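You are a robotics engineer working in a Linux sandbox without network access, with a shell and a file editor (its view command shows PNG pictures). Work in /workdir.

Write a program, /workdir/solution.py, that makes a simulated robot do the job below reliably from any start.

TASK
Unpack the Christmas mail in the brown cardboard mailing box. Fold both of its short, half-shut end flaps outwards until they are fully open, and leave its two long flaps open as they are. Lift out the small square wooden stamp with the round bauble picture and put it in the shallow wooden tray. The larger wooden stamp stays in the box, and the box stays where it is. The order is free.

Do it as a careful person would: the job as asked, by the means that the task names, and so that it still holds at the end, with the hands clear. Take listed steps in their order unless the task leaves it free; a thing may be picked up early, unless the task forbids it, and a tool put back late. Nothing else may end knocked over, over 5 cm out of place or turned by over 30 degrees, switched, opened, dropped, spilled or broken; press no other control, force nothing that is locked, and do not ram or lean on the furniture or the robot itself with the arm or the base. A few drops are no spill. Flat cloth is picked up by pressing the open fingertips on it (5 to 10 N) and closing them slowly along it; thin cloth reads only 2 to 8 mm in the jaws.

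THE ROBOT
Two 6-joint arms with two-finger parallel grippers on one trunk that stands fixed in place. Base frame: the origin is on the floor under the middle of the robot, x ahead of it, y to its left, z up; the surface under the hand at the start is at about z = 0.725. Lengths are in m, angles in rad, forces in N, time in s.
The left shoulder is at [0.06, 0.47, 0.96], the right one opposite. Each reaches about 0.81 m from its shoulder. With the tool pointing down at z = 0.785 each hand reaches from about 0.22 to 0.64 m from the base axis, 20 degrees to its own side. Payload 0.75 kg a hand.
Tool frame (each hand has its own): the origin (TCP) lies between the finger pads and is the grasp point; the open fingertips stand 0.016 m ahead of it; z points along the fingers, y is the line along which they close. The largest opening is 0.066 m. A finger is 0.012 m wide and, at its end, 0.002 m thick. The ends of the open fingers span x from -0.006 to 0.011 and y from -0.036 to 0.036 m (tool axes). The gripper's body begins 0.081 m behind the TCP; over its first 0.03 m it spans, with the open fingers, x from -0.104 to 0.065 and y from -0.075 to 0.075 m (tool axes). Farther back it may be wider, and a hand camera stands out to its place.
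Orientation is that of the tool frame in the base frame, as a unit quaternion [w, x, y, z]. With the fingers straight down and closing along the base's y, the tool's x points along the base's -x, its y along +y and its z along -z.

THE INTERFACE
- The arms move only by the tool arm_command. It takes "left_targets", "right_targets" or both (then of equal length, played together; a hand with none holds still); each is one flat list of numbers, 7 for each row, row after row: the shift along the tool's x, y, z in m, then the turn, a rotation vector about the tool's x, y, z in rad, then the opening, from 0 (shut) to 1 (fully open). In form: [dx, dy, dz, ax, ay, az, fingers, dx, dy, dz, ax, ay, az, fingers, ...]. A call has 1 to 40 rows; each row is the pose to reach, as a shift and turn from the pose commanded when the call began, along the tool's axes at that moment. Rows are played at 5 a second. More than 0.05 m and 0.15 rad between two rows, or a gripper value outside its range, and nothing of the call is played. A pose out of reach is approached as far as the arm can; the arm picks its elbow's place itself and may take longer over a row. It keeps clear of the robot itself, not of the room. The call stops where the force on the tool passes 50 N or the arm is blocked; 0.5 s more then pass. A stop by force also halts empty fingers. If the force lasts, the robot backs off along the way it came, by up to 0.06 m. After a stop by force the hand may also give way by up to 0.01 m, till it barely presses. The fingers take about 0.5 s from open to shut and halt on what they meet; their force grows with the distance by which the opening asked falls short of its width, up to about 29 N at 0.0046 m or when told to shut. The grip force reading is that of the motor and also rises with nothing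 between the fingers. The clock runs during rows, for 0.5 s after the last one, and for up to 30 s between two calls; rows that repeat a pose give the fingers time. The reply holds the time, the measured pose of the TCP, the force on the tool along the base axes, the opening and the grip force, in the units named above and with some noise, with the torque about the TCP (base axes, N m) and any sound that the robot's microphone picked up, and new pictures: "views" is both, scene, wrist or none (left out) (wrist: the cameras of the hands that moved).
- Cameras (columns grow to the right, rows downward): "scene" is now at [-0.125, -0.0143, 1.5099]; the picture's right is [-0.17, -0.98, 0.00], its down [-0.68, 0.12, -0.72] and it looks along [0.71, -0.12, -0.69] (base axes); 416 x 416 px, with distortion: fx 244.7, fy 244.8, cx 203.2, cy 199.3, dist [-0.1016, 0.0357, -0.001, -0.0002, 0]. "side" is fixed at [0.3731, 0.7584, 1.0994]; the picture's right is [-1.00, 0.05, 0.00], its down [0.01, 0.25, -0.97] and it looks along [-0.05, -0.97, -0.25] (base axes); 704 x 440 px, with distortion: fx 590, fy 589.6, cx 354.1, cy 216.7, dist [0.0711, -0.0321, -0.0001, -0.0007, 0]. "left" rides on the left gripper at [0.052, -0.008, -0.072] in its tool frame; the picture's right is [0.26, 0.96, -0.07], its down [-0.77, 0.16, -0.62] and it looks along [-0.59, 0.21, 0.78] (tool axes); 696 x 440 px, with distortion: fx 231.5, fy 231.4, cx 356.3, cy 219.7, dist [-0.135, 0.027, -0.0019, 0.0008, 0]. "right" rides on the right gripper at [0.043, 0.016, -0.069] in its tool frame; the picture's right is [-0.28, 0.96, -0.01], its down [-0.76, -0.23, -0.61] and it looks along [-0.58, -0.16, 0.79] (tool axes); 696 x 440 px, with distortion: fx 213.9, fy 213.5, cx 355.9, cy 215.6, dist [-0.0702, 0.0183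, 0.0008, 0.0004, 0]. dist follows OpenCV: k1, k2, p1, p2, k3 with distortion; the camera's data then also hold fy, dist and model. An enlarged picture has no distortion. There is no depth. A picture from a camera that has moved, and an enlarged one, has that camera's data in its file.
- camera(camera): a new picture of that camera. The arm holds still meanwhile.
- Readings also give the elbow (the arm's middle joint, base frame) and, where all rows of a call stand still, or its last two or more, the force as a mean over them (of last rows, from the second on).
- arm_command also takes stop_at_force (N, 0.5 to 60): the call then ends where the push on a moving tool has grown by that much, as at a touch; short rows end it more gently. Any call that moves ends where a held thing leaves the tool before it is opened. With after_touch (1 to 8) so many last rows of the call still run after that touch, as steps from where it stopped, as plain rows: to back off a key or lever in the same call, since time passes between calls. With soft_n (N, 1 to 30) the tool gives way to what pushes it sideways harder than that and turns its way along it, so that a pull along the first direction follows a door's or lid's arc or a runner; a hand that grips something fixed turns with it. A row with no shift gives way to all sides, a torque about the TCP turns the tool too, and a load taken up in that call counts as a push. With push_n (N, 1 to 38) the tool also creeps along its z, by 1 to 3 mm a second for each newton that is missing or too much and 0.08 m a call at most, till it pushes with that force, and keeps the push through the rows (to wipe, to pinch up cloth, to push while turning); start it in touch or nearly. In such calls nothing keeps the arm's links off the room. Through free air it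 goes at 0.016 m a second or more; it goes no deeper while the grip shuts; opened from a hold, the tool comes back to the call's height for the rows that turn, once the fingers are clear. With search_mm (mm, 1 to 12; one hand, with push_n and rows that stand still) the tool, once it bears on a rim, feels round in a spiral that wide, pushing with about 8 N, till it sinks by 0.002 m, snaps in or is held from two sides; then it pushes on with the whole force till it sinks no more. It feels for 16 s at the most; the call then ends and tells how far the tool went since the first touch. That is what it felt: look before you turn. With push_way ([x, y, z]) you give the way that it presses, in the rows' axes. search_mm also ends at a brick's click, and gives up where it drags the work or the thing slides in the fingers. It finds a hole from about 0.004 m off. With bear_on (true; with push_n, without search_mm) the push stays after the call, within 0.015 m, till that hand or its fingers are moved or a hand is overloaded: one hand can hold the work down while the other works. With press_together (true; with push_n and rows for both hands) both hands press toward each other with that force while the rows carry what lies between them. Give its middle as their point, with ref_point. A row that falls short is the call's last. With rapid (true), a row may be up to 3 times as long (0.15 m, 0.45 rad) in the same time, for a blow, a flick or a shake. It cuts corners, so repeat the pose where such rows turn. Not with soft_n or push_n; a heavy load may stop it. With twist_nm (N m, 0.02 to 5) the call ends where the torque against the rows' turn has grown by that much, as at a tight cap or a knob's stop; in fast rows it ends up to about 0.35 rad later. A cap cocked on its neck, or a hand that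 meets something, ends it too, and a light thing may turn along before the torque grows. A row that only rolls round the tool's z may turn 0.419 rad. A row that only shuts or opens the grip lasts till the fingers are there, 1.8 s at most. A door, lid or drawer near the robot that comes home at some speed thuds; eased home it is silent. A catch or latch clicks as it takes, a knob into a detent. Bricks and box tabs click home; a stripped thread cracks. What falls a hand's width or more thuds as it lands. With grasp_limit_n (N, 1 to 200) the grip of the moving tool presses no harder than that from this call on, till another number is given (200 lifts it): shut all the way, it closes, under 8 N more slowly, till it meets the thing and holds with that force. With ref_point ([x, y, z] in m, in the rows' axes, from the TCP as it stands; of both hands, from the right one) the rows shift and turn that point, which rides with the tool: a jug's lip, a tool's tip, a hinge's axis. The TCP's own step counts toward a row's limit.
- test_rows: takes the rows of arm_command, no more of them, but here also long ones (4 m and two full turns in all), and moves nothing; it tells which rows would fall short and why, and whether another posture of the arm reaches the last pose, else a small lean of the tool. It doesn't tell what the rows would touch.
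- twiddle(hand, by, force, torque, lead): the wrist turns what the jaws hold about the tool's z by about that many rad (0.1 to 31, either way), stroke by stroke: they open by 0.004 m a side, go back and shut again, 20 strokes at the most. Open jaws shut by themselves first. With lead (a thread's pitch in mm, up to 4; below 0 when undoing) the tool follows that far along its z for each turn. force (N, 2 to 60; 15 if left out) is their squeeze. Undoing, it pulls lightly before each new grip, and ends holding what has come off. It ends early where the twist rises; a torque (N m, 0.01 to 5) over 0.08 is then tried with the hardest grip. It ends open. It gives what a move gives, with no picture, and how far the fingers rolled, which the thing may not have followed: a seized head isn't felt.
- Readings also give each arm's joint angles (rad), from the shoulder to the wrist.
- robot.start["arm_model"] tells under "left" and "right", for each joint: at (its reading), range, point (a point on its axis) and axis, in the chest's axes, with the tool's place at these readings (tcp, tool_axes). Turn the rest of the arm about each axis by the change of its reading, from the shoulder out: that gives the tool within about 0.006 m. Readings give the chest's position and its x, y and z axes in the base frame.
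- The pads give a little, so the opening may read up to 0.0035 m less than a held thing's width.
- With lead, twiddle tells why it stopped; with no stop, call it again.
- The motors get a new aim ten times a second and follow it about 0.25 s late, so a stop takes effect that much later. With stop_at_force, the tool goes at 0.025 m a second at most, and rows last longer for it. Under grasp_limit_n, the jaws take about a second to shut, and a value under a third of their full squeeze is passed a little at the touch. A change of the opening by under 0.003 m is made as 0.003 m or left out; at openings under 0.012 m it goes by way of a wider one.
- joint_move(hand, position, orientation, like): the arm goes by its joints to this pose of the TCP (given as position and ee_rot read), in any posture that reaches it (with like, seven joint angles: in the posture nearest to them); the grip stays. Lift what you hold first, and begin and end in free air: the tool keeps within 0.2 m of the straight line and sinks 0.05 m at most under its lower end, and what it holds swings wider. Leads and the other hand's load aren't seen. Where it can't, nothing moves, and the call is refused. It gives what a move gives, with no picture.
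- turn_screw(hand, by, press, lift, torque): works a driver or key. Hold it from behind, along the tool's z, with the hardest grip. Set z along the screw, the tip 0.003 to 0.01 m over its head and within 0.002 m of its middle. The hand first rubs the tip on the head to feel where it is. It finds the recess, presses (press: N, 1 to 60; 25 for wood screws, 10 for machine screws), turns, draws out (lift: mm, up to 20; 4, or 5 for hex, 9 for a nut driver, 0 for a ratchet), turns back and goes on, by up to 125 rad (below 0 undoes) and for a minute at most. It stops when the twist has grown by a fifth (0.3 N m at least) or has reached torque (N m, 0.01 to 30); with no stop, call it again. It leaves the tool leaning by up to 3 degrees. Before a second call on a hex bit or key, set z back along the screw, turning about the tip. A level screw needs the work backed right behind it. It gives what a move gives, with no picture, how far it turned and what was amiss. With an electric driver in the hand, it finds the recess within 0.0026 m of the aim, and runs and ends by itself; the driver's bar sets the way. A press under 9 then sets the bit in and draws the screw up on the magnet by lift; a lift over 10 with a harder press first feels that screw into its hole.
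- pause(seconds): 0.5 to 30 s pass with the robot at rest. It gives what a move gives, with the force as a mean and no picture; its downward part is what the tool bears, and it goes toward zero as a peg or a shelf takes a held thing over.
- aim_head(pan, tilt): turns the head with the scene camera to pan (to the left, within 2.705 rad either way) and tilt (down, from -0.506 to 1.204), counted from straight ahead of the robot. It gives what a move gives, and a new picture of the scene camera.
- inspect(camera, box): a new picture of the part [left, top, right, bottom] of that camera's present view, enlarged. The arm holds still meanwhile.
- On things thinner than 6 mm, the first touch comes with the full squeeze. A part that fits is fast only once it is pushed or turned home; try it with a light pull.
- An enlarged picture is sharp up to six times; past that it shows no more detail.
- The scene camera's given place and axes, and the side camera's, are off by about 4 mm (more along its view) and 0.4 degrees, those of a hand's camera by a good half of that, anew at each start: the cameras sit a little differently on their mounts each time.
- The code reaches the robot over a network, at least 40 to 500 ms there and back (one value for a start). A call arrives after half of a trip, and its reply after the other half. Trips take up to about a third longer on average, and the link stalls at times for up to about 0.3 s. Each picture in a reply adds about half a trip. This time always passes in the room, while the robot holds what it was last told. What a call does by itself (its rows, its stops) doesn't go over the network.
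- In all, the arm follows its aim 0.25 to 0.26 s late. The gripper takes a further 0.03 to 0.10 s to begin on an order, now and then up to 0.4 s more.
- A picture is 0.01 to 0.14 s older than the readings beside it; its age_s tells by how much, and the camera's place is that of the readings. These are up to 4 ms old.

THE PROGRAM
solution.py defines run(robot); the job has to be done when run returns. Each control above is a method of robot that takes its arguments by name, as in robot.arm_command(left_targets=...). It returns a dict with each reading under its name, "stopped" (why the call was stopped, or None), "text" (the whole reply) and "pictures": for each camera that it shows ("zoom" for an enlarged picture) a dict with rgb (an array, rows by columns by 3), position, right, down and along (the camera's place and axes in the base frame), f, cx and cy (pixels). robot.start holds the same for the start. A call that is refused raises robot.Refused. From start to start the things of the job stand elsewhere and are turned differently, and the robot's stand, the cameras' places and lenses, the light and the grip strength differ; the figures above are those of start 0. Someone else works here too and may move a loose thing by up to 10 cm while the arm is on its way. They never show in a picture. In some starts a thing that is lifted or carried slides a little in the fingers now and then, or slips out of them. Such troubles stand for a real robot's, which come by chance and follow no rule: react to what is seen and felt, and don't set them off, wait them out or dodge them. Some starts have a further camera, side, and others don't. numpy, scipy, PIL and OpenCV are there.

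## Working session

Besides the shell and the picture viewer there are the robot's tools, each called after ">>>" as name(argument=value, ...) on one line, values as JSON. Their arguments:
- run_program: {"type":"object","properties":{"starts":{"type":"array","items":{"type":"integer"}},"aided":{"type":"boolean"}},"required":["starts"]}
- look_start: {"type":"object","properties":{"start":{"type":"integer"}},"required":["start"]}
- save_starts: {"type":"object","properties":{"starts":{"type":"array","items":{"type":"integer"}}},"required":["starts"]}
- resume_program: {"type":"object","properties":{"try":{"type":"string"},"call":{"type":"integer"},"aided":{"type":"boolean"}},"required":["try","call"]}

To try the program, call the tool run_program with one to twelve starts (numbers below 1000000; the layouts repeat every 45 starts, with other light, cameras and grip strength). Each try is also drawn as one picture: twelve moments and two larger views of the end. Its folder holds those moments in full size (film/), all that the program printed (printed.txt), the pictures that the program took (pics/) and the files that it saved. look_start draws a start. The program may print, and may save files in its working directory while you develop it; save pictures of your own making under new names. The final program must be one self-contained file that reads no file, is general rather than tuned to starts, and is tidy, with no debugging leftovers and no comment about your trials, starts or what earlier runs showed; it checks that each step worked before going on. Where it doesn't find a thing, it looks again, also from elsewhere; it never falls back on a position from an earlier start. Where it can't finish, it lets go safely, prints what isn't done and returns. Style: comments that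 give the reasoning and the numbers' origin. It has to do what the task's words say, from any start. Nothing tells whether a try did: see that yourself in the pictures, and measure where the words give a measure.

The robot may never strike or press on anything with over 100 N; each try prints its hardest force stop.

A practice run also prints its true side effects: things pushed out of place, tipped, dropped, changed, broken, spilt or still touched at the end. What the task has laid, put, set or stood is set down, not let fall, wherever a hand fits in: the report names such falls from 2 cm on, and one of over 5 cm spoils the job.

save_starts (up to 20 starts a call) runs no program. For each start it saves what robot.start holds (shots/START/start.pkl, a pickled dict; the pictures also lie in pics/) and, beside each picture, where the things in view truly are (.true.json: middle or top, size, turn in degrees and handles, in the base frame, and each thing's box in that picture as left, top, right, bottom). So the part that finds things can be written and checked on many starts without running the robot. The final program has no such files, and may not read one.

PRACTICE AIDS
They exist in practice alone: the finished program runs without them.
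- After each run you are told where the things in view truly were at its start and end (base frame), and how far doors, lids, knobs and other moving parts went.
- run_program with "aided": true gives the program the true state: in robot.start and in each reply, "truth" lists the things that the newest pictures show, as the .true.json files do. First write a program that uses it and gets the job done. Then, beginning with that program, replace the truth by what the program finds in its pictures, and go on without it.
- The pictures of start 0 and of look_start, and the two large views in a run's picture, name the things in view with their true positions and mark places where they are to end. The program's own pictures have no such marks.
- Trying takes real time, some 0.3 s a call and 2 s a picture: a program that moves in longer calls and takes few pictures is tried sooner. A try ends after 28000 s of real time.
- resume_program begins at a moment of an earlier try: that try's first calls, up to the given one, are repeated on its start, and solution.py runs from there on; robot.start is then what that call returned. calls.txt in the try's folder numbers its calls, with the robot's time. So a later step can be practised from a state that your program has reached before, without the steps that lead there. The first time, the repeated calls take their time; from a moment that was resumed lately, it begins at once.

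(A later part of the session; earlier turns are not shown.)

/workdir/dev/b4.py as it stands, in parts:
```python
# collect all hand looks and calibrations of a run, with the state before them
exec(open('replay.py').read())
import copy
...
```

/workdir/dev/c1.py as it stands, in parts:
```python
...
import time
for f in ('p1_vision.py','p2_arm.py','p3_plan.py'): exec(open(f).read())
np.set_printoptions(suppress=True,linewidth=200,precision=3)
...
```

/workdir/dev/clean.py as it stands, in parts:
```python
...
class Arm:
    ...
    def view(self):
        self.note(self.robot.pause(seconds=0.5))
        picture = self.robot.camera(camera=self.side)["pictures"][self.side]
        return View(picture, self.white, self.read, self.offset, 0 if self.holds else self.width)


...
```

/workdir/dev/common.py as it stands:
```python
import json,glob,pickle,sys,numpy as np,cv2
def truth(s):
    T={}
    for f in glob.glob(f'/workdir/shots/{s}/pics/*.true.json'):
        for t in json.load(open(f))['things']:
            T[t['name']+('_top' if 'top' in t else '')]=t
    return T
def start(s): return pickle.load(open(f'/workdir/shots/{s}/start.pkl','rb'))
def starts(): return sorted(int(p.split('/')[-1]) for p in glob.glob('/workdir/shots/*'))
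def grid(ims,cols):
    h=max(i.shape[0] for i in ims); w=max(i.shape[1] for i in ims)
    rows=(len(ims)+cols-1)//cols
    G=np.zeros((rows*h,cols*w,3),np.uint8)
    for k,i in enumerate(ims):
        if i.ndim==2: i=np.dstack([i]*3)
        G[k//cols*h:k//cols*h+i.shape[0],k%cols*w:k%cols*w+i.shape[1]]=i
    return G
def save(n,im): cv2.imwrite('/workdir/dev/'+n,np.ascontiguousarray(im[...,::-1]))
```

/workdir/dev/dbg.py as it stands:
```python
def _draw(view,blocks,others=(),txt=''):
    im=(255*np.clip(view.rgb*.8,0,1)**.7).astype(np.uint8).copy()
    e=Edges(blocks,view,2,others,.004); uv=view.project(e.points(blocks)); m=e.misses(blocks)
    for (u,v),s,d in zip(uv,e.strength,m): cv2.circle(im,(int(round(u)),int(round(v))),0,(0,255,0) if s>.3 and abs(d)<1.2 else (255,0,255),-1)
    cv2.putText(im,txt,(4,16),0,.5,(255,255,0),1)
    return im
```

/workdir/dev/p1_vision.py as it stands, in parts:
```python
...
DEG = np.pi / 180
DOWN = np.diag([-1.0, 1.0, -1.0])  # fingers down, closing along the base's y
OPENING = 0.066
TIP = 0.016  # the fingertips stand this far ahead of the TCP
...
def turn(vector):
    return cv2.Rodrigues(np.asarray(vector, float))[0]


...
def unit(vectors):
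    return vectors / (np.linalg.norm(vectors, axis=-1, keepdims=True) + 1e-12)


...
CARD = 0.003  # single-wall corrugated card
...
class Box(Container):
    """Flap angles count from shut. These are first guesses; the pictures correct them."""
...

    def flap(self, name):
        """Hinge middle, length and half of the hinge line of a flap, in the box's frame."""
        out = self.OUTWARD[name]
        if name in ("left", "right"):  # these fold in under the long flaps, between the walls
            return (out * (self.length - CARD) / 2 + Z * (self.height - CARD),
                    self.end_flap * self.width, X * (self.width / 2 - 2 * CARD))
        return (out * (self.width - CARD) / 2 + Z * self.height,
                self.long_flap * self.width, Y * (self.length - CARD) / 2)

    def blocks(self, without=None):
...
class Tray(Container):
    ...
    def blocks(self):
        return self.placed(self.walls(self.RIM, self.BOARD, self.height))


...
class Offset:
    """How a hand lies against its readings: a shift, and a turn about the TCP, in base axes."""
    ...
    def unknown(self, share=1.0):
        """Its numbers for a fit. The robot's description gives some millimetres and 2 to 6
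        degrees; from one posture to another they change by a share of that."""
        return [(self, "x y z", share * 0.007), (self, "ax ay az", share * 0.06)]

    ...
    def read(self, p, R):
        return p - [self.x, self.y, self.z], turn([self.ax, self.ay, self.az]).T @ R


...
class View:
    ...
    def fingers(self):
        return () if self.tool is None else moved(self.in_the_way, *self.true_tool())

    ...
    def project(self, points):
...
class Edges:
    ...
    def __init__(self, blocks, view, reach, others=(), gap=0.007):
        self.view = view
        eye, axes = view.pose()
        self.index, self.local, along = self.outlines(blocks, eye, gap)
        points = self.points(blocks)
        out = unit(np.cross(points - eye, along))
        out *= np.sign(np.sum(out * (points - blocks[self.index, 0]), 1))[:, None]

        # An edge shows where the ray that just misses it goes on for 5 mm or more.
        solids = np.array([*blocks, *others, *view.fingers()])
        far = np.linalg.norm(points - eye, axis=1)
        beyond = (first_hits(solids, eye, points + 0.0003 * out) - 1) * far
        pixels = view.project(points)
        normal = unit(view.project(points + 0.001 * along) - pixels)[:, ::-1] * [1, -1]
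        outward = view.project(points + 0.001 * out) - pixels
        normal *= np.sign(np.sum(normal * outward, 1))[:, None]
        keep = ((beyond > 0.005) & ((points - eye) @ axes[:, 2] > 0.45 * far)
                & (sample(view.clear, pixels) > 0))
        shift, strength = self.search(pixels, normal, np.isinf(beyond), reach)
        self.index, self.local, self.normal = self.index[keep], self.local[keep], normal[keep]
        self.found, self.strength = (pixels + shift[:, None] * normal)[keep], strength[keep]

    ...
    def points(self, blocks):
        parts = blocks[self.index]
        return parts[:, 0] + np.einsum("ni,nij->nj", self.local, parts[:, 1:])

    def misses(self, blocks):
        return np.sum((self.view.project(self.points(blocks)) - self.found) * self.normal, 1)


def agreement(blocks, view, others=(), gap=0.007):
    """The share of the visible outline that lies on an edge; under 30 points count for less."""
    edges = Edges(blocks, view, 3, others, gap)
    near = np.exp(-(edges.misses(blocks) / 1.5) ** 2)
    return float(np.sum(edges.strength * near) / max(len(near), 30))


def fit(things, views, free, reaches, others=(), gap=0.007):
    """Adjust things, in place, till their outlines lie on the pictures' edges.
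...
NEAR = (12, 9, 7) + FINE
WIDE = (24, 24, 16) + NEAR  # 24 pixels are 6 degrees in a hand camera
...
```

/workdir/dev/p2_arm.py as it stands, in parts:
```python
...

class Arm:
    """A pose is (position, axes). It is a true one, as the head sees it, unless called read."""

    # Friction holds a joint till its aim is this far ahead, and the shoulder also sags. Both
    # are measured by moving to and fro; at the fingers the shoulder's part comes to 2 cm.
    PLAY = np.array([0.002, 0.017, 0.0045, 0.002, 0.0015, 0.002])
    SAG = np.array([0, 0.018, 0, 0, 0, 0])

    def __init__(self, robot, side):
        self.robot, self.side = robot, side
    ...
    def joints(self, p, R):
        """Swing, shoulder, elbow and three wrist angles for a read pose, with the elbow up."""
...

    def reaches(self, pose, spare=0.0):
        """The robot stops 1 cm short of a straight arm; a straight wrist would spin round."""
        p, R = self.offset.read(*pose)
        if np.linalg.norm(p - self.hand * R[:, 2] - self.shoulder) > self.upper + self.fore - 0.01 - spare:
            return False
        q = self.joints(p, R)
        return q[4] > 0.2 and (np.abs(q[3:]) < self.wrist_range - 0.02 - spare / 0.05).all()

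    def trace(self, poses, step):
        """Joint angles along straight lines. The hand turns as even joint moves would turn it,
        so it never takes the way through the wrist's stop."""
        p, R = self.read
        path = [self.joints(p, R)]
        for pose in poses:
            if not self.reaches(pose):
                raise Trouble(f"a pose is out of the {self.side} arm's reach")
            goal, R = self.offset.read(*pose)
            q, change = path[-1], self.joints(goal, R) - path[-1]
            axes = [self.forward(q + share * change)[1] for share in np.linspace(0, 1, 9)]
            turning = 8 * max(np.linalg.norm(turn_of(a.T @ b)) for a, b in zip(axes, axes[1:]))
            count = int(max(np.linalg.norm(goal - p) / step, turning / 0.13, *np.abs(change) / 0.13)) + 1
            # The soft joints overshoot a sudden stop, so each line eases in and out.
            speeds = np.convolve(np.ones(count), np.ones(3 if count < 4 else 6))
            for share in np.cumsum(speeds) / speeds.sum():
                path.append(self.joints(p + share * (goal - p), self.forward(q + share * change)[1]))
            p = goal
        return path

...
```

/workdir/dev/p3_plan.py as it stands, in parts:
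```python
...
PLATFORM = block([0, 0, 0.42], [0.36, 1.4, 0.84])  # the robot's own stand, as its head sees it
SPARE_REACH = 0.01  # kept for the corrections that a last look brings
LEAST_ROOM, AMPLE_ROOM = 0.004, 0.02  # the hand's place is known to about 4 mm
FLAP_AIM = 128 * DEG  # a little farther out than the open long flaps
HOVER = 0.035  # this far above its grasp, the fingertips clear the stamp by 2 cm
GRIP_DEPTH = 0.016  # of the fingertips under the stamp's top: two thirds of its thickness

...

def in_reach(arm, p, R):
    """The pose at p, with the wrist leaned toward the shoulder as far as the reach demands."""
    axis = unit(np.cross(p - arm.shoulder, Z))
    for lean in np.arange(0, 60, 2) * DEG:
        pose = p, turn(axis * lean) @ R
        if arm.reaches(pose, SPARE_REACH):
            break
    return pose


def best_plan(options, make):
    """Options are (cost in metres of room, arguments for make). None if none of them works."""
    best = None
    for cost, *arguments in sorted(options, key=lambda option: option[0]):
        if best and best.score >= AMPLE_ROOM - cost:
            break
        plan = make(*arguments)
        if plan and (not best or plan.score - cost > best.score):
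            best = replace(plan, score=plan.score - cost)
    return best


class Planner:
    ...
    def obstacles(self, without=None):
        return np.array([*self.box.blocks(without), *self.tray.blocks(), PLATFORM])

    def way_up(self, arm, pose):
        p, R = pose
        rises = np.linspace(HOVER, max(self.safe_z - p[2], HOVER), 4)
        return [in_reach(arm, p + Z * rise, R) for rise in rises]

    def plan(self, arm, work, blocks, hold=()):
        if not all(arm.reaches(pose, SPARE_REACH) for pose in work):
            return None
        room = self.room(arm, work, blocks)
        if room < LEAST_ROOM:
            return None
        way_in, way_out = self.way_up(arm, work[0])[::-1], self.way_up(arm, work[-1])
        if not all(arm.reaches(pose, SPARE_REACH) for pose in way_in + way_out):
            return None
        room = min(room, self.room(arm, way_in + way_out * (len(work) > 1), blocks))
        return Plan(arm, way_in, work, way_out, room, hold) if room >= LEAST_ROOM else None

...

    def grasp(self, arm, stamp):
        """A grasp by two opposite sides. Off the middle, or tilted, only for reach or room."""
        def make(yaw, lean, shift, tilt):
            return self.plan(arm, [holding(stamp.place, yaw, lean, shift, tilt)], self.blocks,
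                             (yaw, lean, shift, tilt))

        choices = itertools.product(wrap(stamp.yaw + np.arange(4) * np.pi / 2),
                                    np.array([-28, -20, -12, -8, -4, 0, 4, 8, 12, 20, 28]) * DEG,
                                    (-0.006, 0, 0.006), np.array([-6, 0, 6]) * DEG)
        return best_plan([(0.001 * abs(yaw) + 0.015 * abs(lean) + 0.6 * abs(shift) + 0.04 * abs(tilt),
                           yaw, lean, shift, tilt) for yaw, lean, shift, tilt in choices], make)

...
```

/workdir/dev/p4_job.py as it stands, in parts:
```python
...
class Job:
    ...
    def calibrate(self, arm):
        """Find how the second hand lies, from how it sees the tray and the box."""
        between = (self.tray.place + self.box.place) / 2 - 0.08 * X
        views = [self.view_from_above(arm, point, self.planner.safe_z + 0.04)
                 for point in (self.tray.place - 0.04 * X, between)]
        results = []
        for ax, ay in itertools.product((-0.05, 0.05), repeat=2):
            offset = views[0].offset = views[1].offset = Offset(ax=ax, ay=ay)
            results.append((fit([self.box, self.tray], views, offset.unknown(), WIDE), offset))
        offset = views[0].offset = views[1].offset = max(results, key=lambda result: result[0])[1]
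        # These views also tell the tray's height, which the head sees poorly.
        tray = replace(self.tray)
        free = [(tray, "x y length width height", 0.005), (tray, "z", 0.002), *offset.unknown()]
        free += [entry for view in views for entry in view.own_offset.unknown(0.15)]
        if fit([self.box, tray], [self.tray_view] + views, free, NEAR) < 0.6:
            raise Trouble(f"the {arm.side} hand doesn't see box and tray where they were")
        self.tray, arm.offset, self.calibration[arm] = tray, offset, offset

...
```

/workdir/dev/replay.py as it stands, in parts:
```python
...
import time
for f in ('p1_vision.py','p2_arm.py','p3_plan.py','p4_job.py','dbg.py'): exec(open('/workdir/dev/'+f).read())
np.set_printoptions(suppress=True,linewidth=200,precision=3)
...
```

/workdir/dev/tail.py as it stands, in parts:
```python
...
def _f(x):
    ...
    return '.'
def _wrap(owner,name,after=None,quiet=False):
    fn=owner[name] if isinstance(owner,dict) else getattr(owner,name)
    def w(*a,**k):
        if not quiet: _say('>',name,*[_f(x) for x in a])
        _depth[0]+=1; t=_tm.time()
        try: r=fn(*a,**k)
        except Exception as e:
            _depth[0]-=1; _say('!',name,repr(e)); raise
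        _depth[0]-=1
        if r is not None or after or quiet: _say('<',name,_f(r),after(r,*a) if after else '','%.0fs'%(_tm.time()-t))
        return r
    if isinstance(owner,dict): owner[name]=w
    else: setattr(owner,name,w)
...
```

View /workdir/dev/v.png

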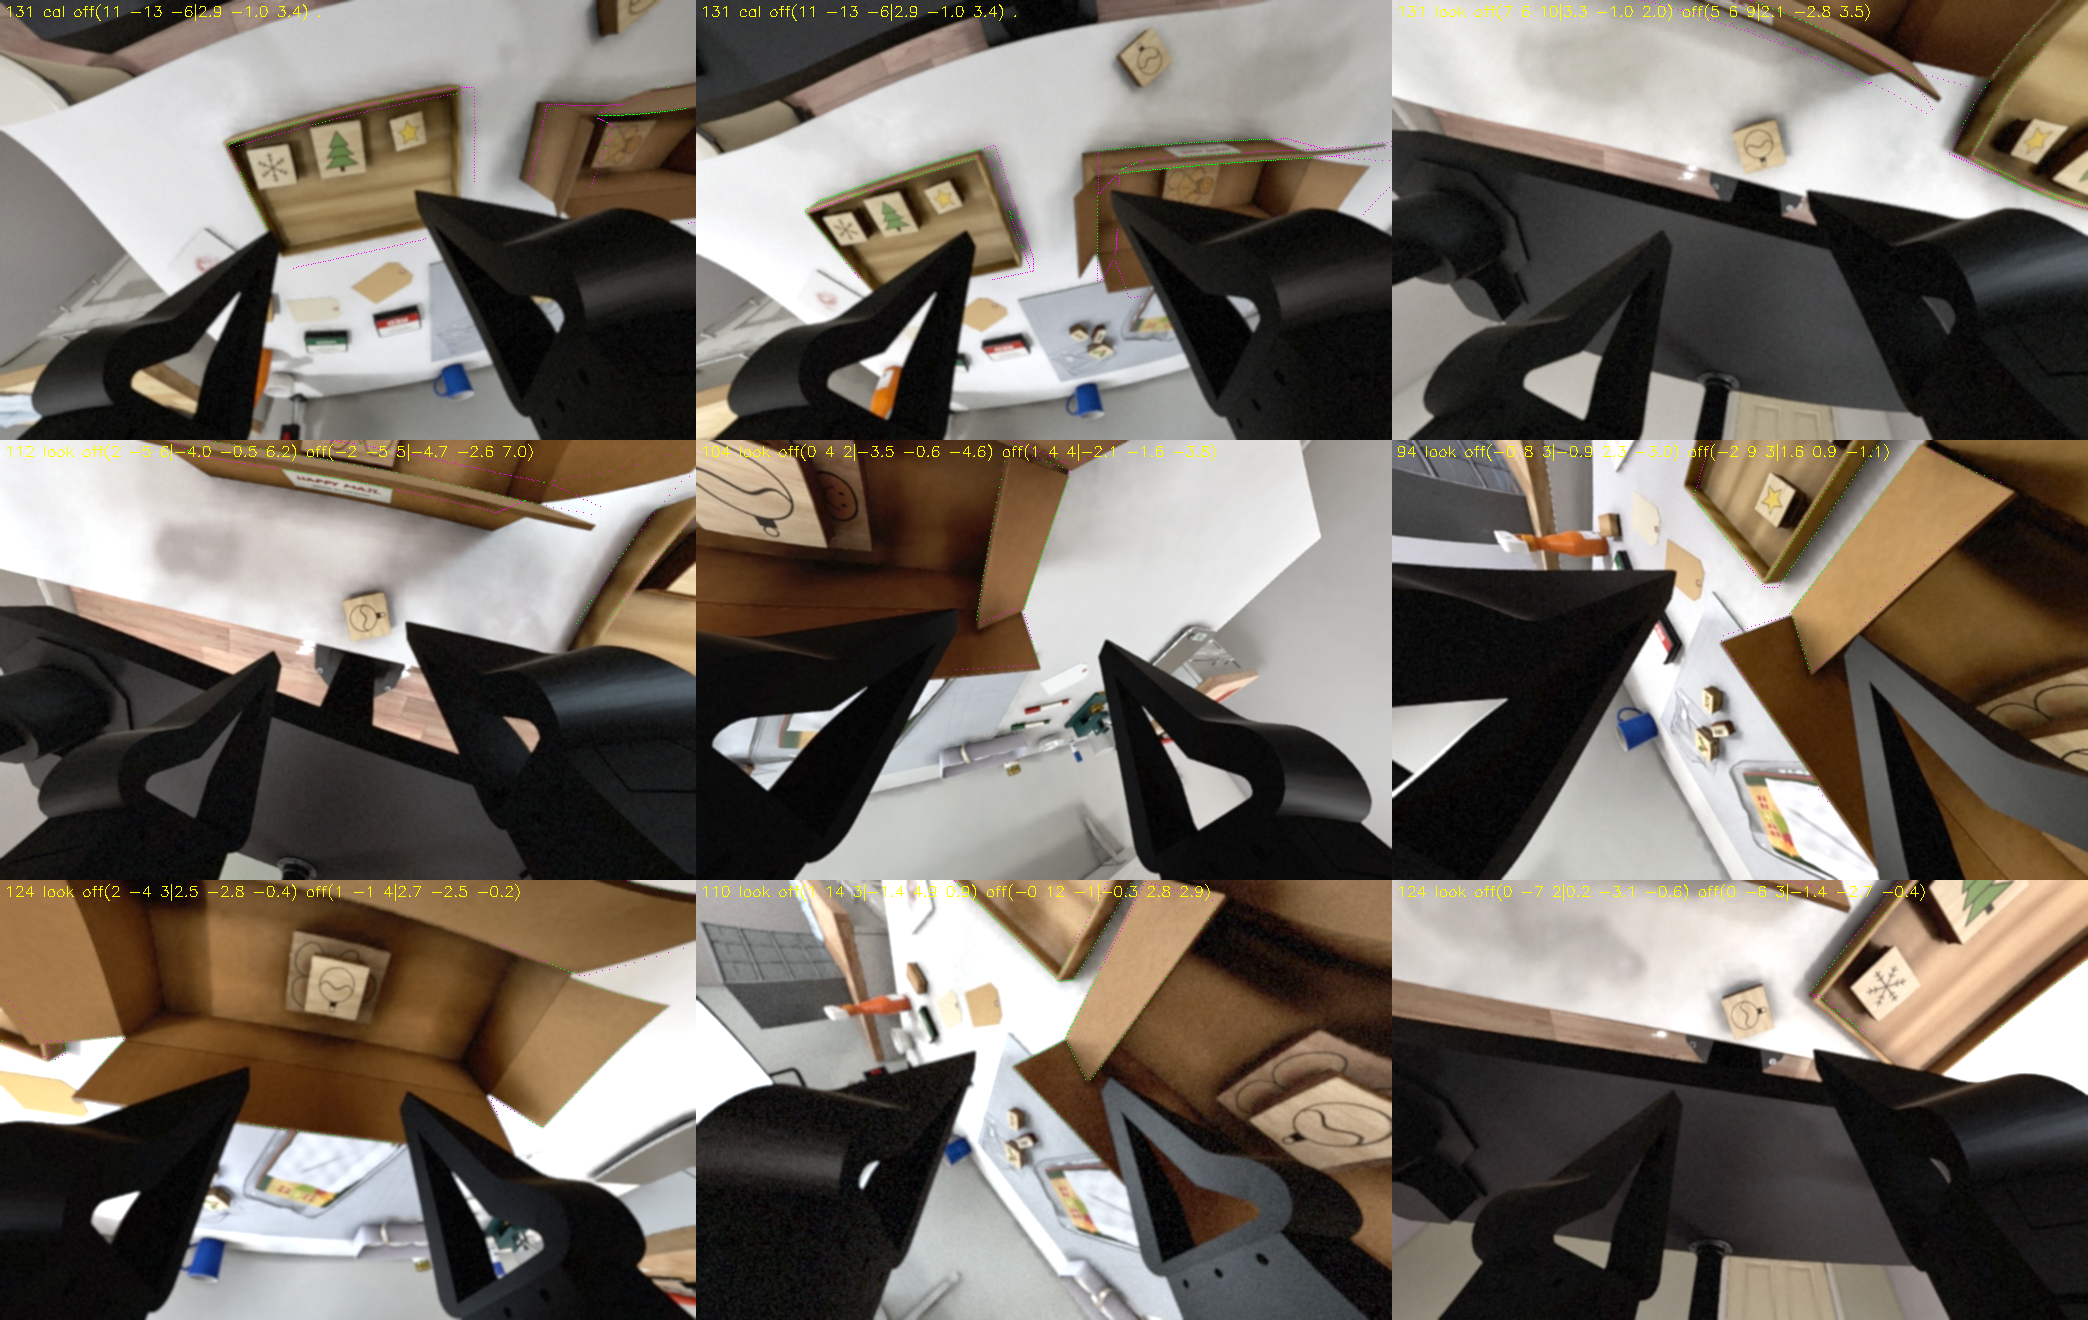

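```bash
cd /workdir/dev && python3 - <<'E'
s=open('p1_vision.py').read()
s=s.replace("""        normal *= np.sign(np.sum(normal * outward, 1))[:, None]
""","""        # Misses count in pixels, or close up in tenths of gap: the model is no truer than that.
        per_mm = np.sum(normal * outward, 1)
        normal *= np.copysign(np.clip(100 * gap * np.abs(per_mm), 1, 3), per_mm)[:, None]
""")
s=s.replace("""        return np.sum((self.view.project(self.points(blocks)) - self.found) * self.normal, 1)
""","""        off = self.view.project(self.points(blocks)) - self.found
        return np.sum(off * self.normal, 1) / np.sum(self.normal ** 2, 1)
""")
open('p1_vision.py','w').write(s)
E
cat > b6.py <<'E'
exec(open('replay.py').read())
exec(open('tail.py').read().split('def _wrap')[0])
for f in sorted(glob.glob('/tmp/looks_*.pkl')):
  for k,(kind,side,x) in enumerate(pickle.load(open(f,'rb'))):
    box,tray=x[:2]; o=f[20:-4]+' %d %s %s '%(k,kind,side[0])
    if kind=='look':
        v=x[3]
        for share,rr in ((.3,NEAR),(.5,(16,)+NEAR),(.5,WIDE)):
            v.offset=replace(x[2]); fit([box,tray],[v],v.offset.unknown(share),rr)
            d=Offset(*[a-b for a,b in zip(vars(v.offset).values(),vars(x[2]).values())])
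            o+='| %.2f %.2f %s'%(agreement(box.blocks(),v,tray.blocks()),agreement(tray.blocks(),v,box.blocks()),_f(d)[3:])
    else:
        views=x[4]
        for z,ax,ay in itertools.product((-.012,.012),(-.04,.04),(-.04,.04)):
            off=Offset(z=z,ax=ax,ay=ay); t=replace(tray)
            for v in views: v.offset,v.own_offset=off,Offset()
            free=off.unknown(2)+[e for v in views for e in v.own_offset.unknown(0.15)]
            fit([box,t],views,free,WIDE)
            o+=' %.2f'%fit([box,t],[x[2]]+views,[(t,"x y length width height",0.005),(t,'z',0.002)]+free,NEAR)
        o+=_f(off)
    print(o,flush=True)
E
python3 b6.py
```

```text
104 0 look l | 0.94 0.00 (-2 -1 -6|-0.5 2.0 -0.7)| 0.94 0.00 (-2 -1 -6|-0.4 2.0 -0.7)| 0.94 0.00 (-2 -1 -6|-0.4 2.0 -0.7)
105 0 look l | 0.91 0.00 (-2 2 -6|-0.3 -0.6 0.7)| 0.94 0.00 (-5 2 -7|-0.0 -1.7 0.1)| 0.94 0.00 (-5 2 -7|-0.0 -1.6 0.1)
105 1 look l | 0.83 0.66 (8 4 5|-0.7 1.8 0.8)| 0.84 0.66 (8 5 5|-0.7 1.9 0.8)| 0.84 0.66 (8 5 5|-0.7 1.9 0.8)
105 2 look l | 0.82 0.14 (1 0 -0|-0.4 -0.1 0.6)| 0.81 0.14 (1 0 -0|-0.5 -0.1 0.6)| 0.82 0.14 (1 0 -0|-0.5 -0.0 0.6)
105 3 cal r  0.78 0.78 0.78 0.78 0.78 0.78 0.78 0.78off(-8 6 5|2.9 1.7 -1.1)
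105 4 look r | 0.95 0.80 (-1 -4 -5|-0.5 1.5 0.6)| 0.94 0.82 (-1 -5 -6|-0.3 1.3 0.6)| 0.94 0.82 (-1 -5 -6|-0.4 1.3 0.6)
105 5 look r | 0.85 0.98 (3 -2 -4|0.3 -0.6 -0.2)| 0.85 0.98 (4 -2 -4|0.4 -0.5 -0.2)| 0.85 0.98 (3 -2 -4|0.4 -0.5 -0.2)
110 0 look l | 0.94 0.00 (-1 -1 -2|-0.7 -1.2 1.3)| 0.93 0.00 (-1 -1 -2|-0.7 -1.5 1.2)| 0.94 0.00 (-1 -1 -2|-0.7 -1.6 1.1)
110 1 look l | 0.65 0.86 (2 2 4|-1.1 2.3 -2.0)| 0.69 0.86 (6 1 2|-1.3 3.2 -2.3)| 0.69 0.85 (6 1 2|-1.3 3.2 -2.3)
110 2 cal r  0.78 0.57 0.77 0.57 0.77 0.58 0.77 0.58off(-8 17 5|2.3 -2.7 1.1)
110 3 look r | 0.62 0.93 (0 -3 -2|-0.0 -0.3 0.9)| 0.65 0.93 (1 -4 -3|-0.1 -0.2 0.8)| 0.65 0.93 (1 -4 -3|-0.2 -0.3 0.8)
110 4 look l | 0.69 0.34 (3 1 -0|0.2 -1.6 0.9)| 0.72 0.36 (3 3 -0|-0.1 -1.9 0.8)| 0.71 0.37 (3 3 -0|-0.1 -1.9 0.8)
110 5 look r | 0.66 0.75 (-1 -2 1|-0.2 2.0 0.7)| 0.68 0.74 (-0 -3 1|-0.1 2.1 0.8)| 0.67 0.74 (-0 -3 1|-0.1 2.1 0.8)
110 6 look r | 0.44 0.62 (4 -2 -1|-1.0 -0.5 -0.2)| 0.71 0.87 (5 -3 -6|-1.6 -0.4 -0.2)| 0.71 0.87 (5 -3 -6|-1.6 -0.4 -0.2)
112 0 look l | 0.95 0.00 (-1 -0 -2|-0.2 -0.6 0.2)| 0.96 0.00 (-1 -0 -2|-0.2 -0.7 0.1)| 0.95 0.00 (-1 -0 -2|-0.2 -0.7 0.1)
112 1 look l | 0.92 0.76 (-0 -0 1|0.1 -1.4 1.0)| 0.83 0.50 (-3 -0 2|0.3 -2.6 1.8)| 0.84 0.51 (-3 -0 2|0.3 -2.6 1.8)
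112 2 look l | 0.80 0.00 (-1 1 1|0.1 -0.1 0.2)| 0.81 0.00 (-2 2 1|0.1 -0.2 0.2)| 0.80 0.00 (-2 2 1|0.1 -0.2 0.2)
112 3 cal r  0.89 0.89 0.89 0.89 0.89 0.89 0.36 0.51off(33 -23 44|1.3 6.3 8.4)
112 4 look r | 0.35 0.50 (4 0 1|0.8 2.1 -0.8)| 0.34 0.49 (-1 -0 2|1.3 -1.6 2.4)| 0.94 0.83 (3 2 1|1.9 -2.6 -0.7)
112 5 look r | 0.98 0.98 (-1 -2 -0|-0.4 2.1 1.0)| 0.98 0.98 (-1 -2 -0|-0.3 2.1 1.0)| 0.98 0.98 (-1 -2 -0|-0.4 2.1 1.0)
122 0 look l | 0.78 0.00 (-1 -3 3|0.9 1.3 0.1)| 0.89 0.00 (-3 -3 9|-0.3 1.7 0.1)| 0.89 0.00 (-3 -3 9|-0.3 1.7 0.1)
122 1 look l | 0.91 0.81 (-4 -3 -7|-0.3 -1.9 -0.4)| 0.92 0.82 (-4 -3 -7|-0.3 -1.9 -0.4)| 0.92 0.82 (-4 -3 -7|-0.3 -1.9 -0.4)
122 2 look l | 0.93 0.80 (-4 -3 -8|-0.4 -2.0 -0.2)| 0.94 0.80 (-4 -3 -8|-0.4 -2.1 -0.2)| 0.94 0.80 (-4 -3 -8|-0.4 -2.1 -0.2)
122 3 look l | 0.81 0.77 (-1 -2 -1|-0.2 0.1 -0.4)| 0.81 0.77 (-2 -2 -1|-0.1 -0.1 -0.4)| 0.80 0.77 (-2 -2 -1|-0.1 -0.1 -0.4)
122 4 cal r  0.85 0.85 0.85 0.85 0.48 0.85 0.43 0.36off(34 4 23|-0.9 5.3 5.4)
122 5 look r | 0.89 0.82 (-1 -0 4|2.5 0.4 -0.2)| 0.89 0.83 (-1 -0 4|2.6 0.4 -0.2)| 0.89 0.83 (-1 -0 4|2.6 0.4 -0.2)
122 6 look r | 0.89 0.84 (-0 0 4|2.3 0.3 0.1)| 0.89 0.84 (-1 0 4|2.4 0.3 0.1)| 0.89 0.84 (-1 0 4|2.4 0.3 0.1)
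122 7 look r | 0.97 0.96 (3 1 -0|-1.7 1.3 0.5)| 0.96 0.93 (4 -0 4|-2.1 1.7 0.7)| 0.96 0.93 (4 -0 4|-2.1 1.7 0.7)
124 0 look l | 0.91 0.00 (2 -2 2|0.2 -0.9 -1.1)| 0.91 0.00 (2 -2 2|0.2 -0.9 -1.1)| 0.91 0.00 (2 -2 2|0.2 -0.9 -1.1)
124 1 look l | 0.90 0.69 (-1 1 -6|-0.5 1.6 -1.0)| 0.90 0.69 (-1 1 -6|-0.6 1.6 -1.0)| 0.91 0.69 (-1 1 -6|-0.6 1.6 -1.0)
124 2 look l | 0.70 0.26 (1 -3 -2|-0.1 -0.1 -0.2)| 0.71 0.25 (1 -6 -2|0.4 -0.1 -0.1)| 0.71 0.25 (1 -3 -2|-0.1 -0.1 -0.2)
124 3 cal r  0.66 0.66 0.66 0.66 0.66 0.66 0.66 0.66off(1 -5 3|-1.5 -2.7 -0.4)
124 4 look r | 0.03 0.70 (0 -1 -1|1.7 -0.3 -0.2)| 0.18 0.66 (8 -2 2|2.2 1.2 -1.2)| 0.18 0.66 (8 -2 2|2.2 1.2 -1.2)
124 5 look r | 0.74 0.98 (-1 -3 -1|-0.8 0.6 0.4)| 0.75 0.99 (-1 -4 -1|-0.6 0.6 0.4)| 0.75 0.99 (-0 -4 -1|-0.7 0.6 0.4)
131 0 look l | 0.89 0.00 (-1 1 -4|-0.1 0.0 0.4)| 0.90 0.00 (-2 1 -4|-0.1 -0.2 0.4)| 0.90 0.00 (-1 1 -4|-0.2 -0.2 0.4)
131 1 look l | 0.83 0.75 (3 -0 2|-0.3 -1.2 0.1)| 0.84 0.75 (3 -0 2|-0.2 -1.2 0.1)| 0.82 0.75 (3 -0 2|-0.2 -1.2 0.1)
131 2 look l | 0.91 0.00 (1 -0 -1|-0.1 -0.1 0.1)| 0.91 0.00 (2 -1 -1|-0.0 0.1 0.1)| 0.92 0.00 (2 -1 -1|-0.0 0.1 0.1)
131 3 cal r  0.84 0.47 0.83 0.83 0.83 0.83 0.83 0.84off(5 5 9|2.1 -2.9 3.5)
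131 4 cal r  0.84 0.84 0.84 0.84 0.84 0.84 0.84 0.84off(5 6 9|2.1 -2.8 3.5)
131 5 cal r  0.83 0.50 0.83 0.83 0.83 0.83 0.83 0.83off(5 6 9|2.1 -2.8 3.5)
131 6 look r | 0.22 0.49 (2 -0 1|1.2 1.8 -1.5)| 0.92 0.83 (-9 -3 -0|1.0 1.6 -0.0)| 0.92 0.83 (-9 -3 -0|1.0 1.6 -0.1)
131 7 look r | 0.92 0.76 (-0 -4 -0|-1.1 -1.0 -0.6)| 0.93 0.84 (-2 -6 -1|-0.8 -1.4 -0.6)| 0.93 0.82 (-2 -6 -1|-0.8 -1.4 -0.6)
94 0 look l | 0.95 0.00 (0 1 2|-0.4 -0.2 1.0)| 0.95 0.00 (1 1 2|-0.5 0.1 1.1)| 0.96 0.00 (1 1 2|-0.5 0.1 1.1)
94 1 look l | 0.63 0.74 (2 -1 0|-2.5 1.5 -1.9)| 0.63 0.74 (2 -1 0|-2.5 1.6 -2.0)| 0.63 0.74 (2 -1 0|-2.5 1.6 -2.0)
94 2 look l | 0.89 0.00 (0 -1 -0|-0.3 -0.3 0.2)| 0.89 0.00 (-0 -1 -0|-0.2 -0.5 0.2)| 0.89 0.00 (-0 -1 -0|-0.2 -0.5 0.2)
94 3 look l | 0.98 0.00 (0 -0 0|-0.2 -0.2 -0.0)| 0.99 0.00 (0 -0 0|-0.2 -0.2 -0.0)| 0.99 0.00 (0 -0 0|-0.2 -0.2 -0.0)
94 4 cal r  0.68 0.68 0.68 0.68 0.67 0.67 0.68 0.68off(-9 -0 10|-0.6 -0.4 -0.5)
94 5 look r | 0.92 0.62 (-3 -2 1|0.7 -0.2 0.4)| 0.92 0.63 (-3 -2 1|0.8 -0.2 0.5)| 0.91 0.63 (-3 -2 1|0.8 -0.2 0.5)
94 6 look r | 0.86 0.78 (-1 -5 1|0.6 0.1 0.1)| 0.87 0.81 (-1 -6 1|0.7 0.1 0.1)| 0.87 0.80 (-1 -6 1|0.7 0.1 0.1)
```

```bash
cd /workdir/dev && mkdir -p old && cp p*.py old/ && python3 - <<'E'
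s=open('p2_arm.py').read()
a=s.index('    def reaches(self'); b=s.index('    def trace(self')
s=s[:a]+'''    def spare_reach(self, pose):
        """In metres, below 0 if out of reach; 0.1 rad to a stop of the wrist counts as 5 mm."""
        p, R = self.offset.read(*pose)
        far = np.linalg.norm(p - self.hand * R[:, 2] - self.shoulder)
        spare = self.upper + self.fore - 0.01 - far  # it stops 1 cm short of a straight arm
        if spare < 0:
            return spare
        wrist = self.joints(p, R)[3:]
        bend = wrist[1] - 0.1  # a straight wrist would spin round
        return min(spare, 0.05 * min(bend, *(self.wrist_range - 0.02 - np.abs(wrist))))

    def leaned(self, p, R, spare=SPARE_REACH, most=60):
        """The pose, with the wrist leaned toward the shoulder as far as the reach demands."""
        axis = unit(np.cross(p - self.shoulder, Z))
        poses = ((p, turn(axis * lean * DEG) @ R) for lean in range(0, most + 1, 2))
        return next((pose for pose in poses if self.spare_reach(pose) > spare), (p, R))

'''+s[b:]
s=s.replace("""            if not self.reaches(pose):
""","""            pose = self.leaned(*pose, spare=0, most=6)  # the offset may be newer than the plan
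            if self.spare_reach(pose) < 0:
""")
s=s.replace("""            count = int(max(np.linalg.norm(goal - p) / step, turning / 0.13, *np.abs(change) / 0.13)) + 1
""","""            # A radian counts as 27 cm, which keeps the longest rows under the limit of 0.15 rad.
            count = int(max(np.linalg.norm(goal - p), 0.27 * max(turning, *np.abs(change))) / step) + 1
""")
s=s.replace('''class Arm:
''','''SPARE_REACH = 0.01  # kept for the corrections that a last look brings


class Arm:
''')
open('p2_arm.py','w').write(s)

s=open('p3_plan.py').read()
s=s.replace("SPARE_REACH = 0.01  # kept for the corrections that a last look brings\n","")
s=s.replace("FLAP_AIM = 128 * DEG  # a little farther out than the open long flaps\n","FLAP_AIM = 125 * DEG  # for the hand; the flap lags by its play between the fingers\nFLAP_GAP = CARD + 0.002  # the card is never squeezed, and can slide where the hand errs\n")
a=s.index('def in_reach'); b=s.index('def best_plan')
s=s[:a]+s[b:]
s=s.replace("in_reach(arm, p + Z * rise, R)","arm.leaned(p + Z * rise, R)")
s=s.replace("""        if not all(arm.reaches(pose, SPARE_REACH) for pose in work):
            return None
""","""        if any(arm.spare_reach(pose) < SPARE_REACH for pose in work):
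            return None
""")
s=s.replace("if not all(arm.reaches(pose, SPARE_REACH) for pose in way_in + way_out):","if any(arm.spare_reach(pose) < SPARE_REACH for pose in way_in + way_out):")
a=s.index('    def flap(self'); b=s.index('    def grasp(self')
s=s[:a]+'''    def flap(self, arms, name):
        """One open finger lifts the flap's edge till the flap lies along it. The fingers then
        close round it and turn it about its hinge, as far as this arm reaches.

        A mere push would not do, since a stiff fold may hold better than the box's footing.
        The first four poses of the plan lift, and any more turn.
        """
        box, out, now = self.box, Box.OUTWARD[name], getattr(self.box, name)
        hinge, length, _ = box.flap(name)
        blocks = self.obstacles(name)

        def along(angle):
            return Z * np.sin(angle) - out * np.cos(angle)

        def make(arm, slope, lifted, turned, lean, shift):
            def pose_at(tip, angle, gap):
                R = box.axes @ turn(X * out[1] * (np.pi / 2 - angle)) @ turn(-Y * lean) @ DOWN
                inner_finger = R @ [0.002, -out[1] * gap / 2, TIP]
                return box.place + box.axes @ (hinge + tip + X * shift) - inner_finger, R

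            # The tip passes the edge at 18 mm and then reaches 18 mm under it, some four times
            # what the hand's place is off. To turn the flap, the fingers cover half of it.
            tips = [length * along(now) - 0.018 * (out + Z)]
            tips += [length * along(angle) - 0.018 * along(max(angle, slope))
                     for angle in np.linspace(now, lifted, 3)]
            work = [pose_at(tip, slope, OPENING) for tip in tips]
            if slope == lifted:
                work += [pose_at(length / 2 * along(angle), angle, 0)
                         for angle in np.linspace(lifted, turned, 2 + int((turned - lifted) / 0.4))]
            return self.plan(arm, work, blocks)

        # The nearer the fingers' slope is to the flap's, the less the lifting shoves the box.
        # An arm that can't reach so steeply can still lift the flap with flatter fingers.
        stages = [(0.06, slope * DEG, 60 * DEG, 60 * DEG) for slope in (40, 25, 10)]
        for lead, short in itertools.product(np.arange(10, 51, 5) * DEG,
                                             np.array([0, 25, 35, 45, 55, 65]) * DEG):
            lifted = min(now + lead, FLAP_AIM - short)
            cost = 0.25 * (lead - 20 * DEG) ** 2 + 0.02 * (short > 0) + 0.02 * short
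            stages.append((cost, lifted, lifted, FLAP_AIM - short))
        choices = itertools.product(arms, stages, np.arange(0, 41, 8) * DEG, np.arange(-2, 3) * 0.012)
        return best_plan([(cost + 0.015 * lean + 0.15 * abs(shift), arm, *angles, lean, shift)
                          for arm, (cost, *angles), lean, shift in choices
                          if angles[-1] >= min(now + 15 * DEG, FLAP_AIM)], make)

'''+s[b:]
s=s.replace("(0.001 * abs(yaw) + 0.015 * abs(lean)","(0.002 * abs(yaw) + 0.015 * abs(lean)")
open('p3_plan.py','w').write(s)
E
cat > c2.py <<'E'
from common import *
import time
for f in ('p1_vision.py','p2_arm.py','p3_plan.py'): exec(open(f).read())
np.set_printoptions(suppress=True,linewidth=200,precision=3)
class Rb: pass
bp=best_plan
def best_plan(options,make):
    def mk(*a):
        p=make(*a)
        if p: p.work=type('L',(list,),{})(p.work); p.work.args=a; p.work.room=p.score
        return p
    return bp(options,mk)
def layout(s):
    rb=Rb(); rb.start=start(s%45); T=truth(s%45); arms=Arm(rb,'left'),Arm(rb,'right')
    b=T['mailing box']; t=T['wooden stamp tray']
    box=Box(*b['centre'][:2],b['foot_top_z'][0],(b['yaw']+90)*DEG,*b['size'])
    tray=Tray(*t['centre'][:2],t['foot_top_z'][0],(t['yaw']+90)*DEG,*t['size'])
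    if s>=45:
        g=np.random.default_rng(s); box.x,box.y,box.z,box.yaw=g.uniform(.41,.565),g.uniform(.04,.235),g.uniform(.68,.83),g.uniform(-10,10)*DEG
        tray.z=box.z; tray.y=min(tray.y,box.y-.36)
        for a in arms: a.offset=Offset(*g.normal(0,.005,3),*g.normal(0,.04,3))
    return arms,box,tray,T
if __name__=='__main__':
  for s in map(int,sys.argv[1:]):
    arms,box,tray,T=layout(s); o='%2d'%s; t0=time.time()
    for name in ('left','right'):
        o+=' |'
        while getattr(box,name)<FLAP_AIM-.1:
            p=Planner(box,tray).flap(arms,name)
            if not p: o+=' NONE %s'%box.place; break
            a=p.work.args; o+=' %s%.0f/%.0f-%.0f l%.0f s%.0f r%.0f;'%(a[0].side[0].upper(),*np.array(a[1:5])/DEG,a[5]*1e3,p.work.room*1e3)
            setattr(box,name,a[3]-5*DEG)
    print(o,'%.0fs'%(time.time()-t0),flush=True)
E
(python3 c2.py $(seq 0 22) > o1.txt & python3 c2.py $(seq 23 44) > o2.txt; wait); cat o1.txt o2.txt
```

```text
 0 | L50/50-125 l0 s0 r20; | L50/50-60 l0 s0 r20; R75/75-125 l8 s-12 r20; 0s
 1 | L55/55-125 l0 s0 r20; | L55/55-60 l0 s-12 r20; R85/85-125 l16 s-24 r15; 1s
 2 | L50/50-125 l0 s0 r20; | L50/50-70 l0 s0 r20; R90/90-125 l16 s-12 r20; 0s
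 3 | L50/50-125 l0 s0 r20; | L50/50-70 l0 s0 r20; R95/95-125 l32 s0 r17; 0s
 4 | L50/50-125 l8 s0 r18; | L40/60-60 l16 s12 r18; R90/90-125 l24 s-24 r20; 1s
 5 | L55/55-125 l8 s0 r16; | L50/50-60 l8 s-12 r9; R95/95-125 l16 s-12 r20; 1s
 6 | L50/50-125 l0 s0 r20; | L50/50-60 l0 s0 r20; R85/85-125 l8 s-24 r20; 0s
 7 | L50/50-125 l0 s0 r20; | L50/50-60 l8 s12 r19; R80/80-125 l24 s0 r20; 1s
 8 | L50/50-125 l0 s0 r20; | L50/50-70 l0 s0 r20; R95/95-125 l16 s0 r20; 0s
 9 | L50/50-125 l0 s0 r20; | L50/50-60 l0 s0 r20; R90/90-125 l16 s0 r20; 1s
10 | L50/50-125 l0 s0 r20; | L55/55-60 l0 s-12 r20; R90/90-125 l16 s0 r20; 1s
11 | L50/50-125 l0 s0 r20; | L50/50-80 l0 s0 r20; R110/110-125 l24 s-24 r13; 0s
12 | L50/50-125 l0 s0 r20; | L55/55-60 l0 s-12 r20; R90/90-125 l24 s0 r20; 1s
13 | L55/55-125 l0 s-12 r20; | L55/55-60 l24 s24 r14; R85/85-125 l24 s0 r20; 1s
14 | L55/55-125 l8 s12 r20; | L25/60-60 l0 s0 r8; R85/85-125 l32 s-12 r18; 1s
15 | L50/50-125 l0 s0 r20; | L50/50-90 l0 s0 r20; R105/105-125 l8 s0 r20; 0s
16 | L50/50-125 l0 s0 r20; | L50/50-60 l0 s0 r20; L75/75-90 l24 s0 r20; R110/110-125 l8 s0 r20; 1s
17 | L50/50-125 l0 s0 r20; | L50/50-60 l0 s0 r20; L75/75-80 l16 s-12 r20; R95/95-125 l24 s0 r20; 1s
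18 | L55/55-125 l8 s12 r20; | L50/50-60 l8 s-24 r5; R95/95-125 l32 s-24 r10; 2s
19 | L50/50-125 l0 s0 r20; | L50/50-60 l0 s0 r20; L70/70-70 l16 s-24 r17; R95/95-125 l32 s0 r13; 1s
20 | L55/55-125 l8 s0 r20; | L40/60-60 l24 s24 r14; R80/80-125 l16 s-12 r20; 1s
21 | L50/50-125 l0 s0 r20; | L50/50-60 l8 s12 r20; R85/85-125 l16 s-12 r20; 1s
22 | L55/55-125 l0 s-12 r20; | L40/60-60 l8 s0 r15; R85/85-125 l32 s-12 r17; 1s
23 | L55/55-125 l0 s-12 r20; | L50/50-60 l8 s-12 r9; R85/85-125 l24 s0 r20; 1s
24 | L50/50-125 l8 s0 r18; | L40/60-60 l16 s12 r18; R85/85-125 l24 s-12 r20; 1s
25 | L50/50-125 l0 s-12 r20; | L40/60-60 l8 s0 r20; R80/80-125 l24 s-24 r19; 1s
26 | L55/55-125 l0 s0 r20; | L50/50-60 l16 s24 r20; L70/70-80 l24 s-12 r16; R100/100-125 l32 s-12 r20; 1s
27 | L50/50-125 l0 s0 r20; | L50/50-70 l0 s0 r20; R90/90-125 l32 s-12 r20; 0s
28 | L50/50-125 l0 s0 r20; | L50/50-60 l8 s12 r20; R95/95-125 l32 s-12 r19; 1s
29 | L50/50-125 l0 s0 r20; | L50/50-60 l0 s0 r20; R85/85-125 l16 s-24 r17; 1s
30 | L60/60-125 l16 s0 r16; | L25/60-60 l16 s24 r5; R90/90-125 l16 s0 r20; 1s
31 | L55/55-125 l0 s0 r20; | L50/50-60 l8 s12 r17; R80/80-125 l8 s0 r20; 1s
32 | L55/55-125 l8 s12 r20; | L40/60-60 l16 s24 r20; R85/85-125 l24 s-24 r15; 1s
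33 | L50/50-125 l0 s0 r19; | L55/55-90 l0 s-12 r20; R105/105-125 l0 s0 r20; 0s
34 | L50/50-125 l0 s0 r20; | L50/50-70 l0 s0 r20; R85/85-125 l16 s0 r20; 0s
35 | L50/50-125 l0 s0 r20; | L50/50-60 l0 s0 r20; R90/90-125 l40 s0 r11; 1s
36 | L50/50-125 l0 s0 r20; | L50/50-70 l0 s0 r20; R90/90-125 l16 s0 r20; 0s
37 | L50/50-125 l0 s0 r20; | L50/50-80 l0 s0 r20; R105/105-125 l24 s0 r20; 0s
38 | L50/50-125 l0 s0 r20; | L50/50-60 l8 s12 r20; L70/70-80 l16 s-24 r18; R105/105-125 l24 s-24 r20; 1s
39 | L55/55-125 l0 s0 r20; | L50/50-60 l8 s12 r16; L70/70-70 l24 s0 r17; R100/100-125 l24 s-12 r20; 1s
40 | L50/50-125 l0 s0 r20; | L50/50-60 l0 s0 r20; R90/90-125 l40 s0 r13; 1s
41 | L50/50-125 l0 s0 r20; | L50/50-60 l0 s0 r20; R80/80-125 l16 s-12 r20; 0s
42 | L50/50-125 l0 s0 r20; | L50/50-60 l0 s0 r20; L75/75-80 l16 s-12 r20; R95/95-125 l24 s-12 r20; 1s
43 | L50/50-125 l0 s0 r19; | L50/50-70 l0 s0 r19; R95/95-125 l16 s0 r20; 0s
44 | L50/50-125 l0 s0 r20; | L50/50-70 l0 s0 r20; L85/85-100 l32 s0 r19; R115/115-125 l16 s-12 r20; 1s
```

```bash
cd /workdir/dev && sed -i 's/0.02 \* (short > 0) + 0.02 \* short/0.01 * (short > 0) + 0.035 * short/; s/stages = \[(0.06, slope/stages = [(0.065, slope/; s/cost = 0.25 \* (lead/cost = 0.3 * (lead/' p3_plan.py && (python3 c2.py $(seq 0 44) $(seq 45 100) > o1.txt & python3 c2.py $(seq 101 200) > o2.txt; wait); head -45 o1.txt | cut -d'|' -f1,3 | awk 'NR%3==0'; echo; cat o1.txt o2.txt | grep NONE; cat o1.txt o2.txt | awk -F';' '{print NF-1}' | sort | uniq -c
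```

```text
 2 | L50/50-80 l8 s12 r20; R95/95-125 l8 s0 r20; 0s
 5 | L55/55-70 l16 s-12 r8; R95/95-125 l16 s-12 r20; 1s
 8 | L50/50-70 l0 s0 r20; R90/90-125 l16 s-24 r18; 0s
11 | L50/50-80 l0 s0 r20; L95/95-100 l24 s-12 r20; R115/115-125 l24 s0 r20; 1s
14 | L25/60-60 l0 s0 r8; R85/85-125 l32 s-12 r18; 1s
17 | L50/50-60 l0 s0 r20; L75/75-80 l16 s-12 r20; R95/95-125 l24 s0 r20; 1s
20 | L40/60-60 l24 s24 r14; R80/80-125 l16 s-12 r20; 1s
23 | L50/50-60 l8 s-12 r9; R85/85-125 l24 s0 r20; 1s
26 | L50/50-60 l16 s24 r20; L70/70-80 l24 s-12 r16; R100/100-125 l32 s-12 r20; 1s
29 | L50/50-60 l0 s0 r20; R85/85-125 l16 s-24 r17; 1s
32 | L40/60-60 l16 s24 r20; R85/85-125 l24 s-24 r15; 1s
35 | L50/50-60 l0 s0 r20; R90/90-125 l40 s0 r11; 1s
38 | L50/50-60 l8 s12 r20; L75/75-80 l24 s-12 r17; R100/100-125 l32 s-24 r15; 1s
41 | L50/50-60 l0 s0 r20; R80/80-125 l16 s-12 r20; 1s
44 | L55/55-80 l0 s-12 r20; R105/105-125 l24 s-24 r15; 0s

176 | L65/65-125 l16 s-12 r17; | NONE [0.551 0.069 0.82 ] 1s
      1 1
     18 2
    137 3
     43 4
      2 5
```

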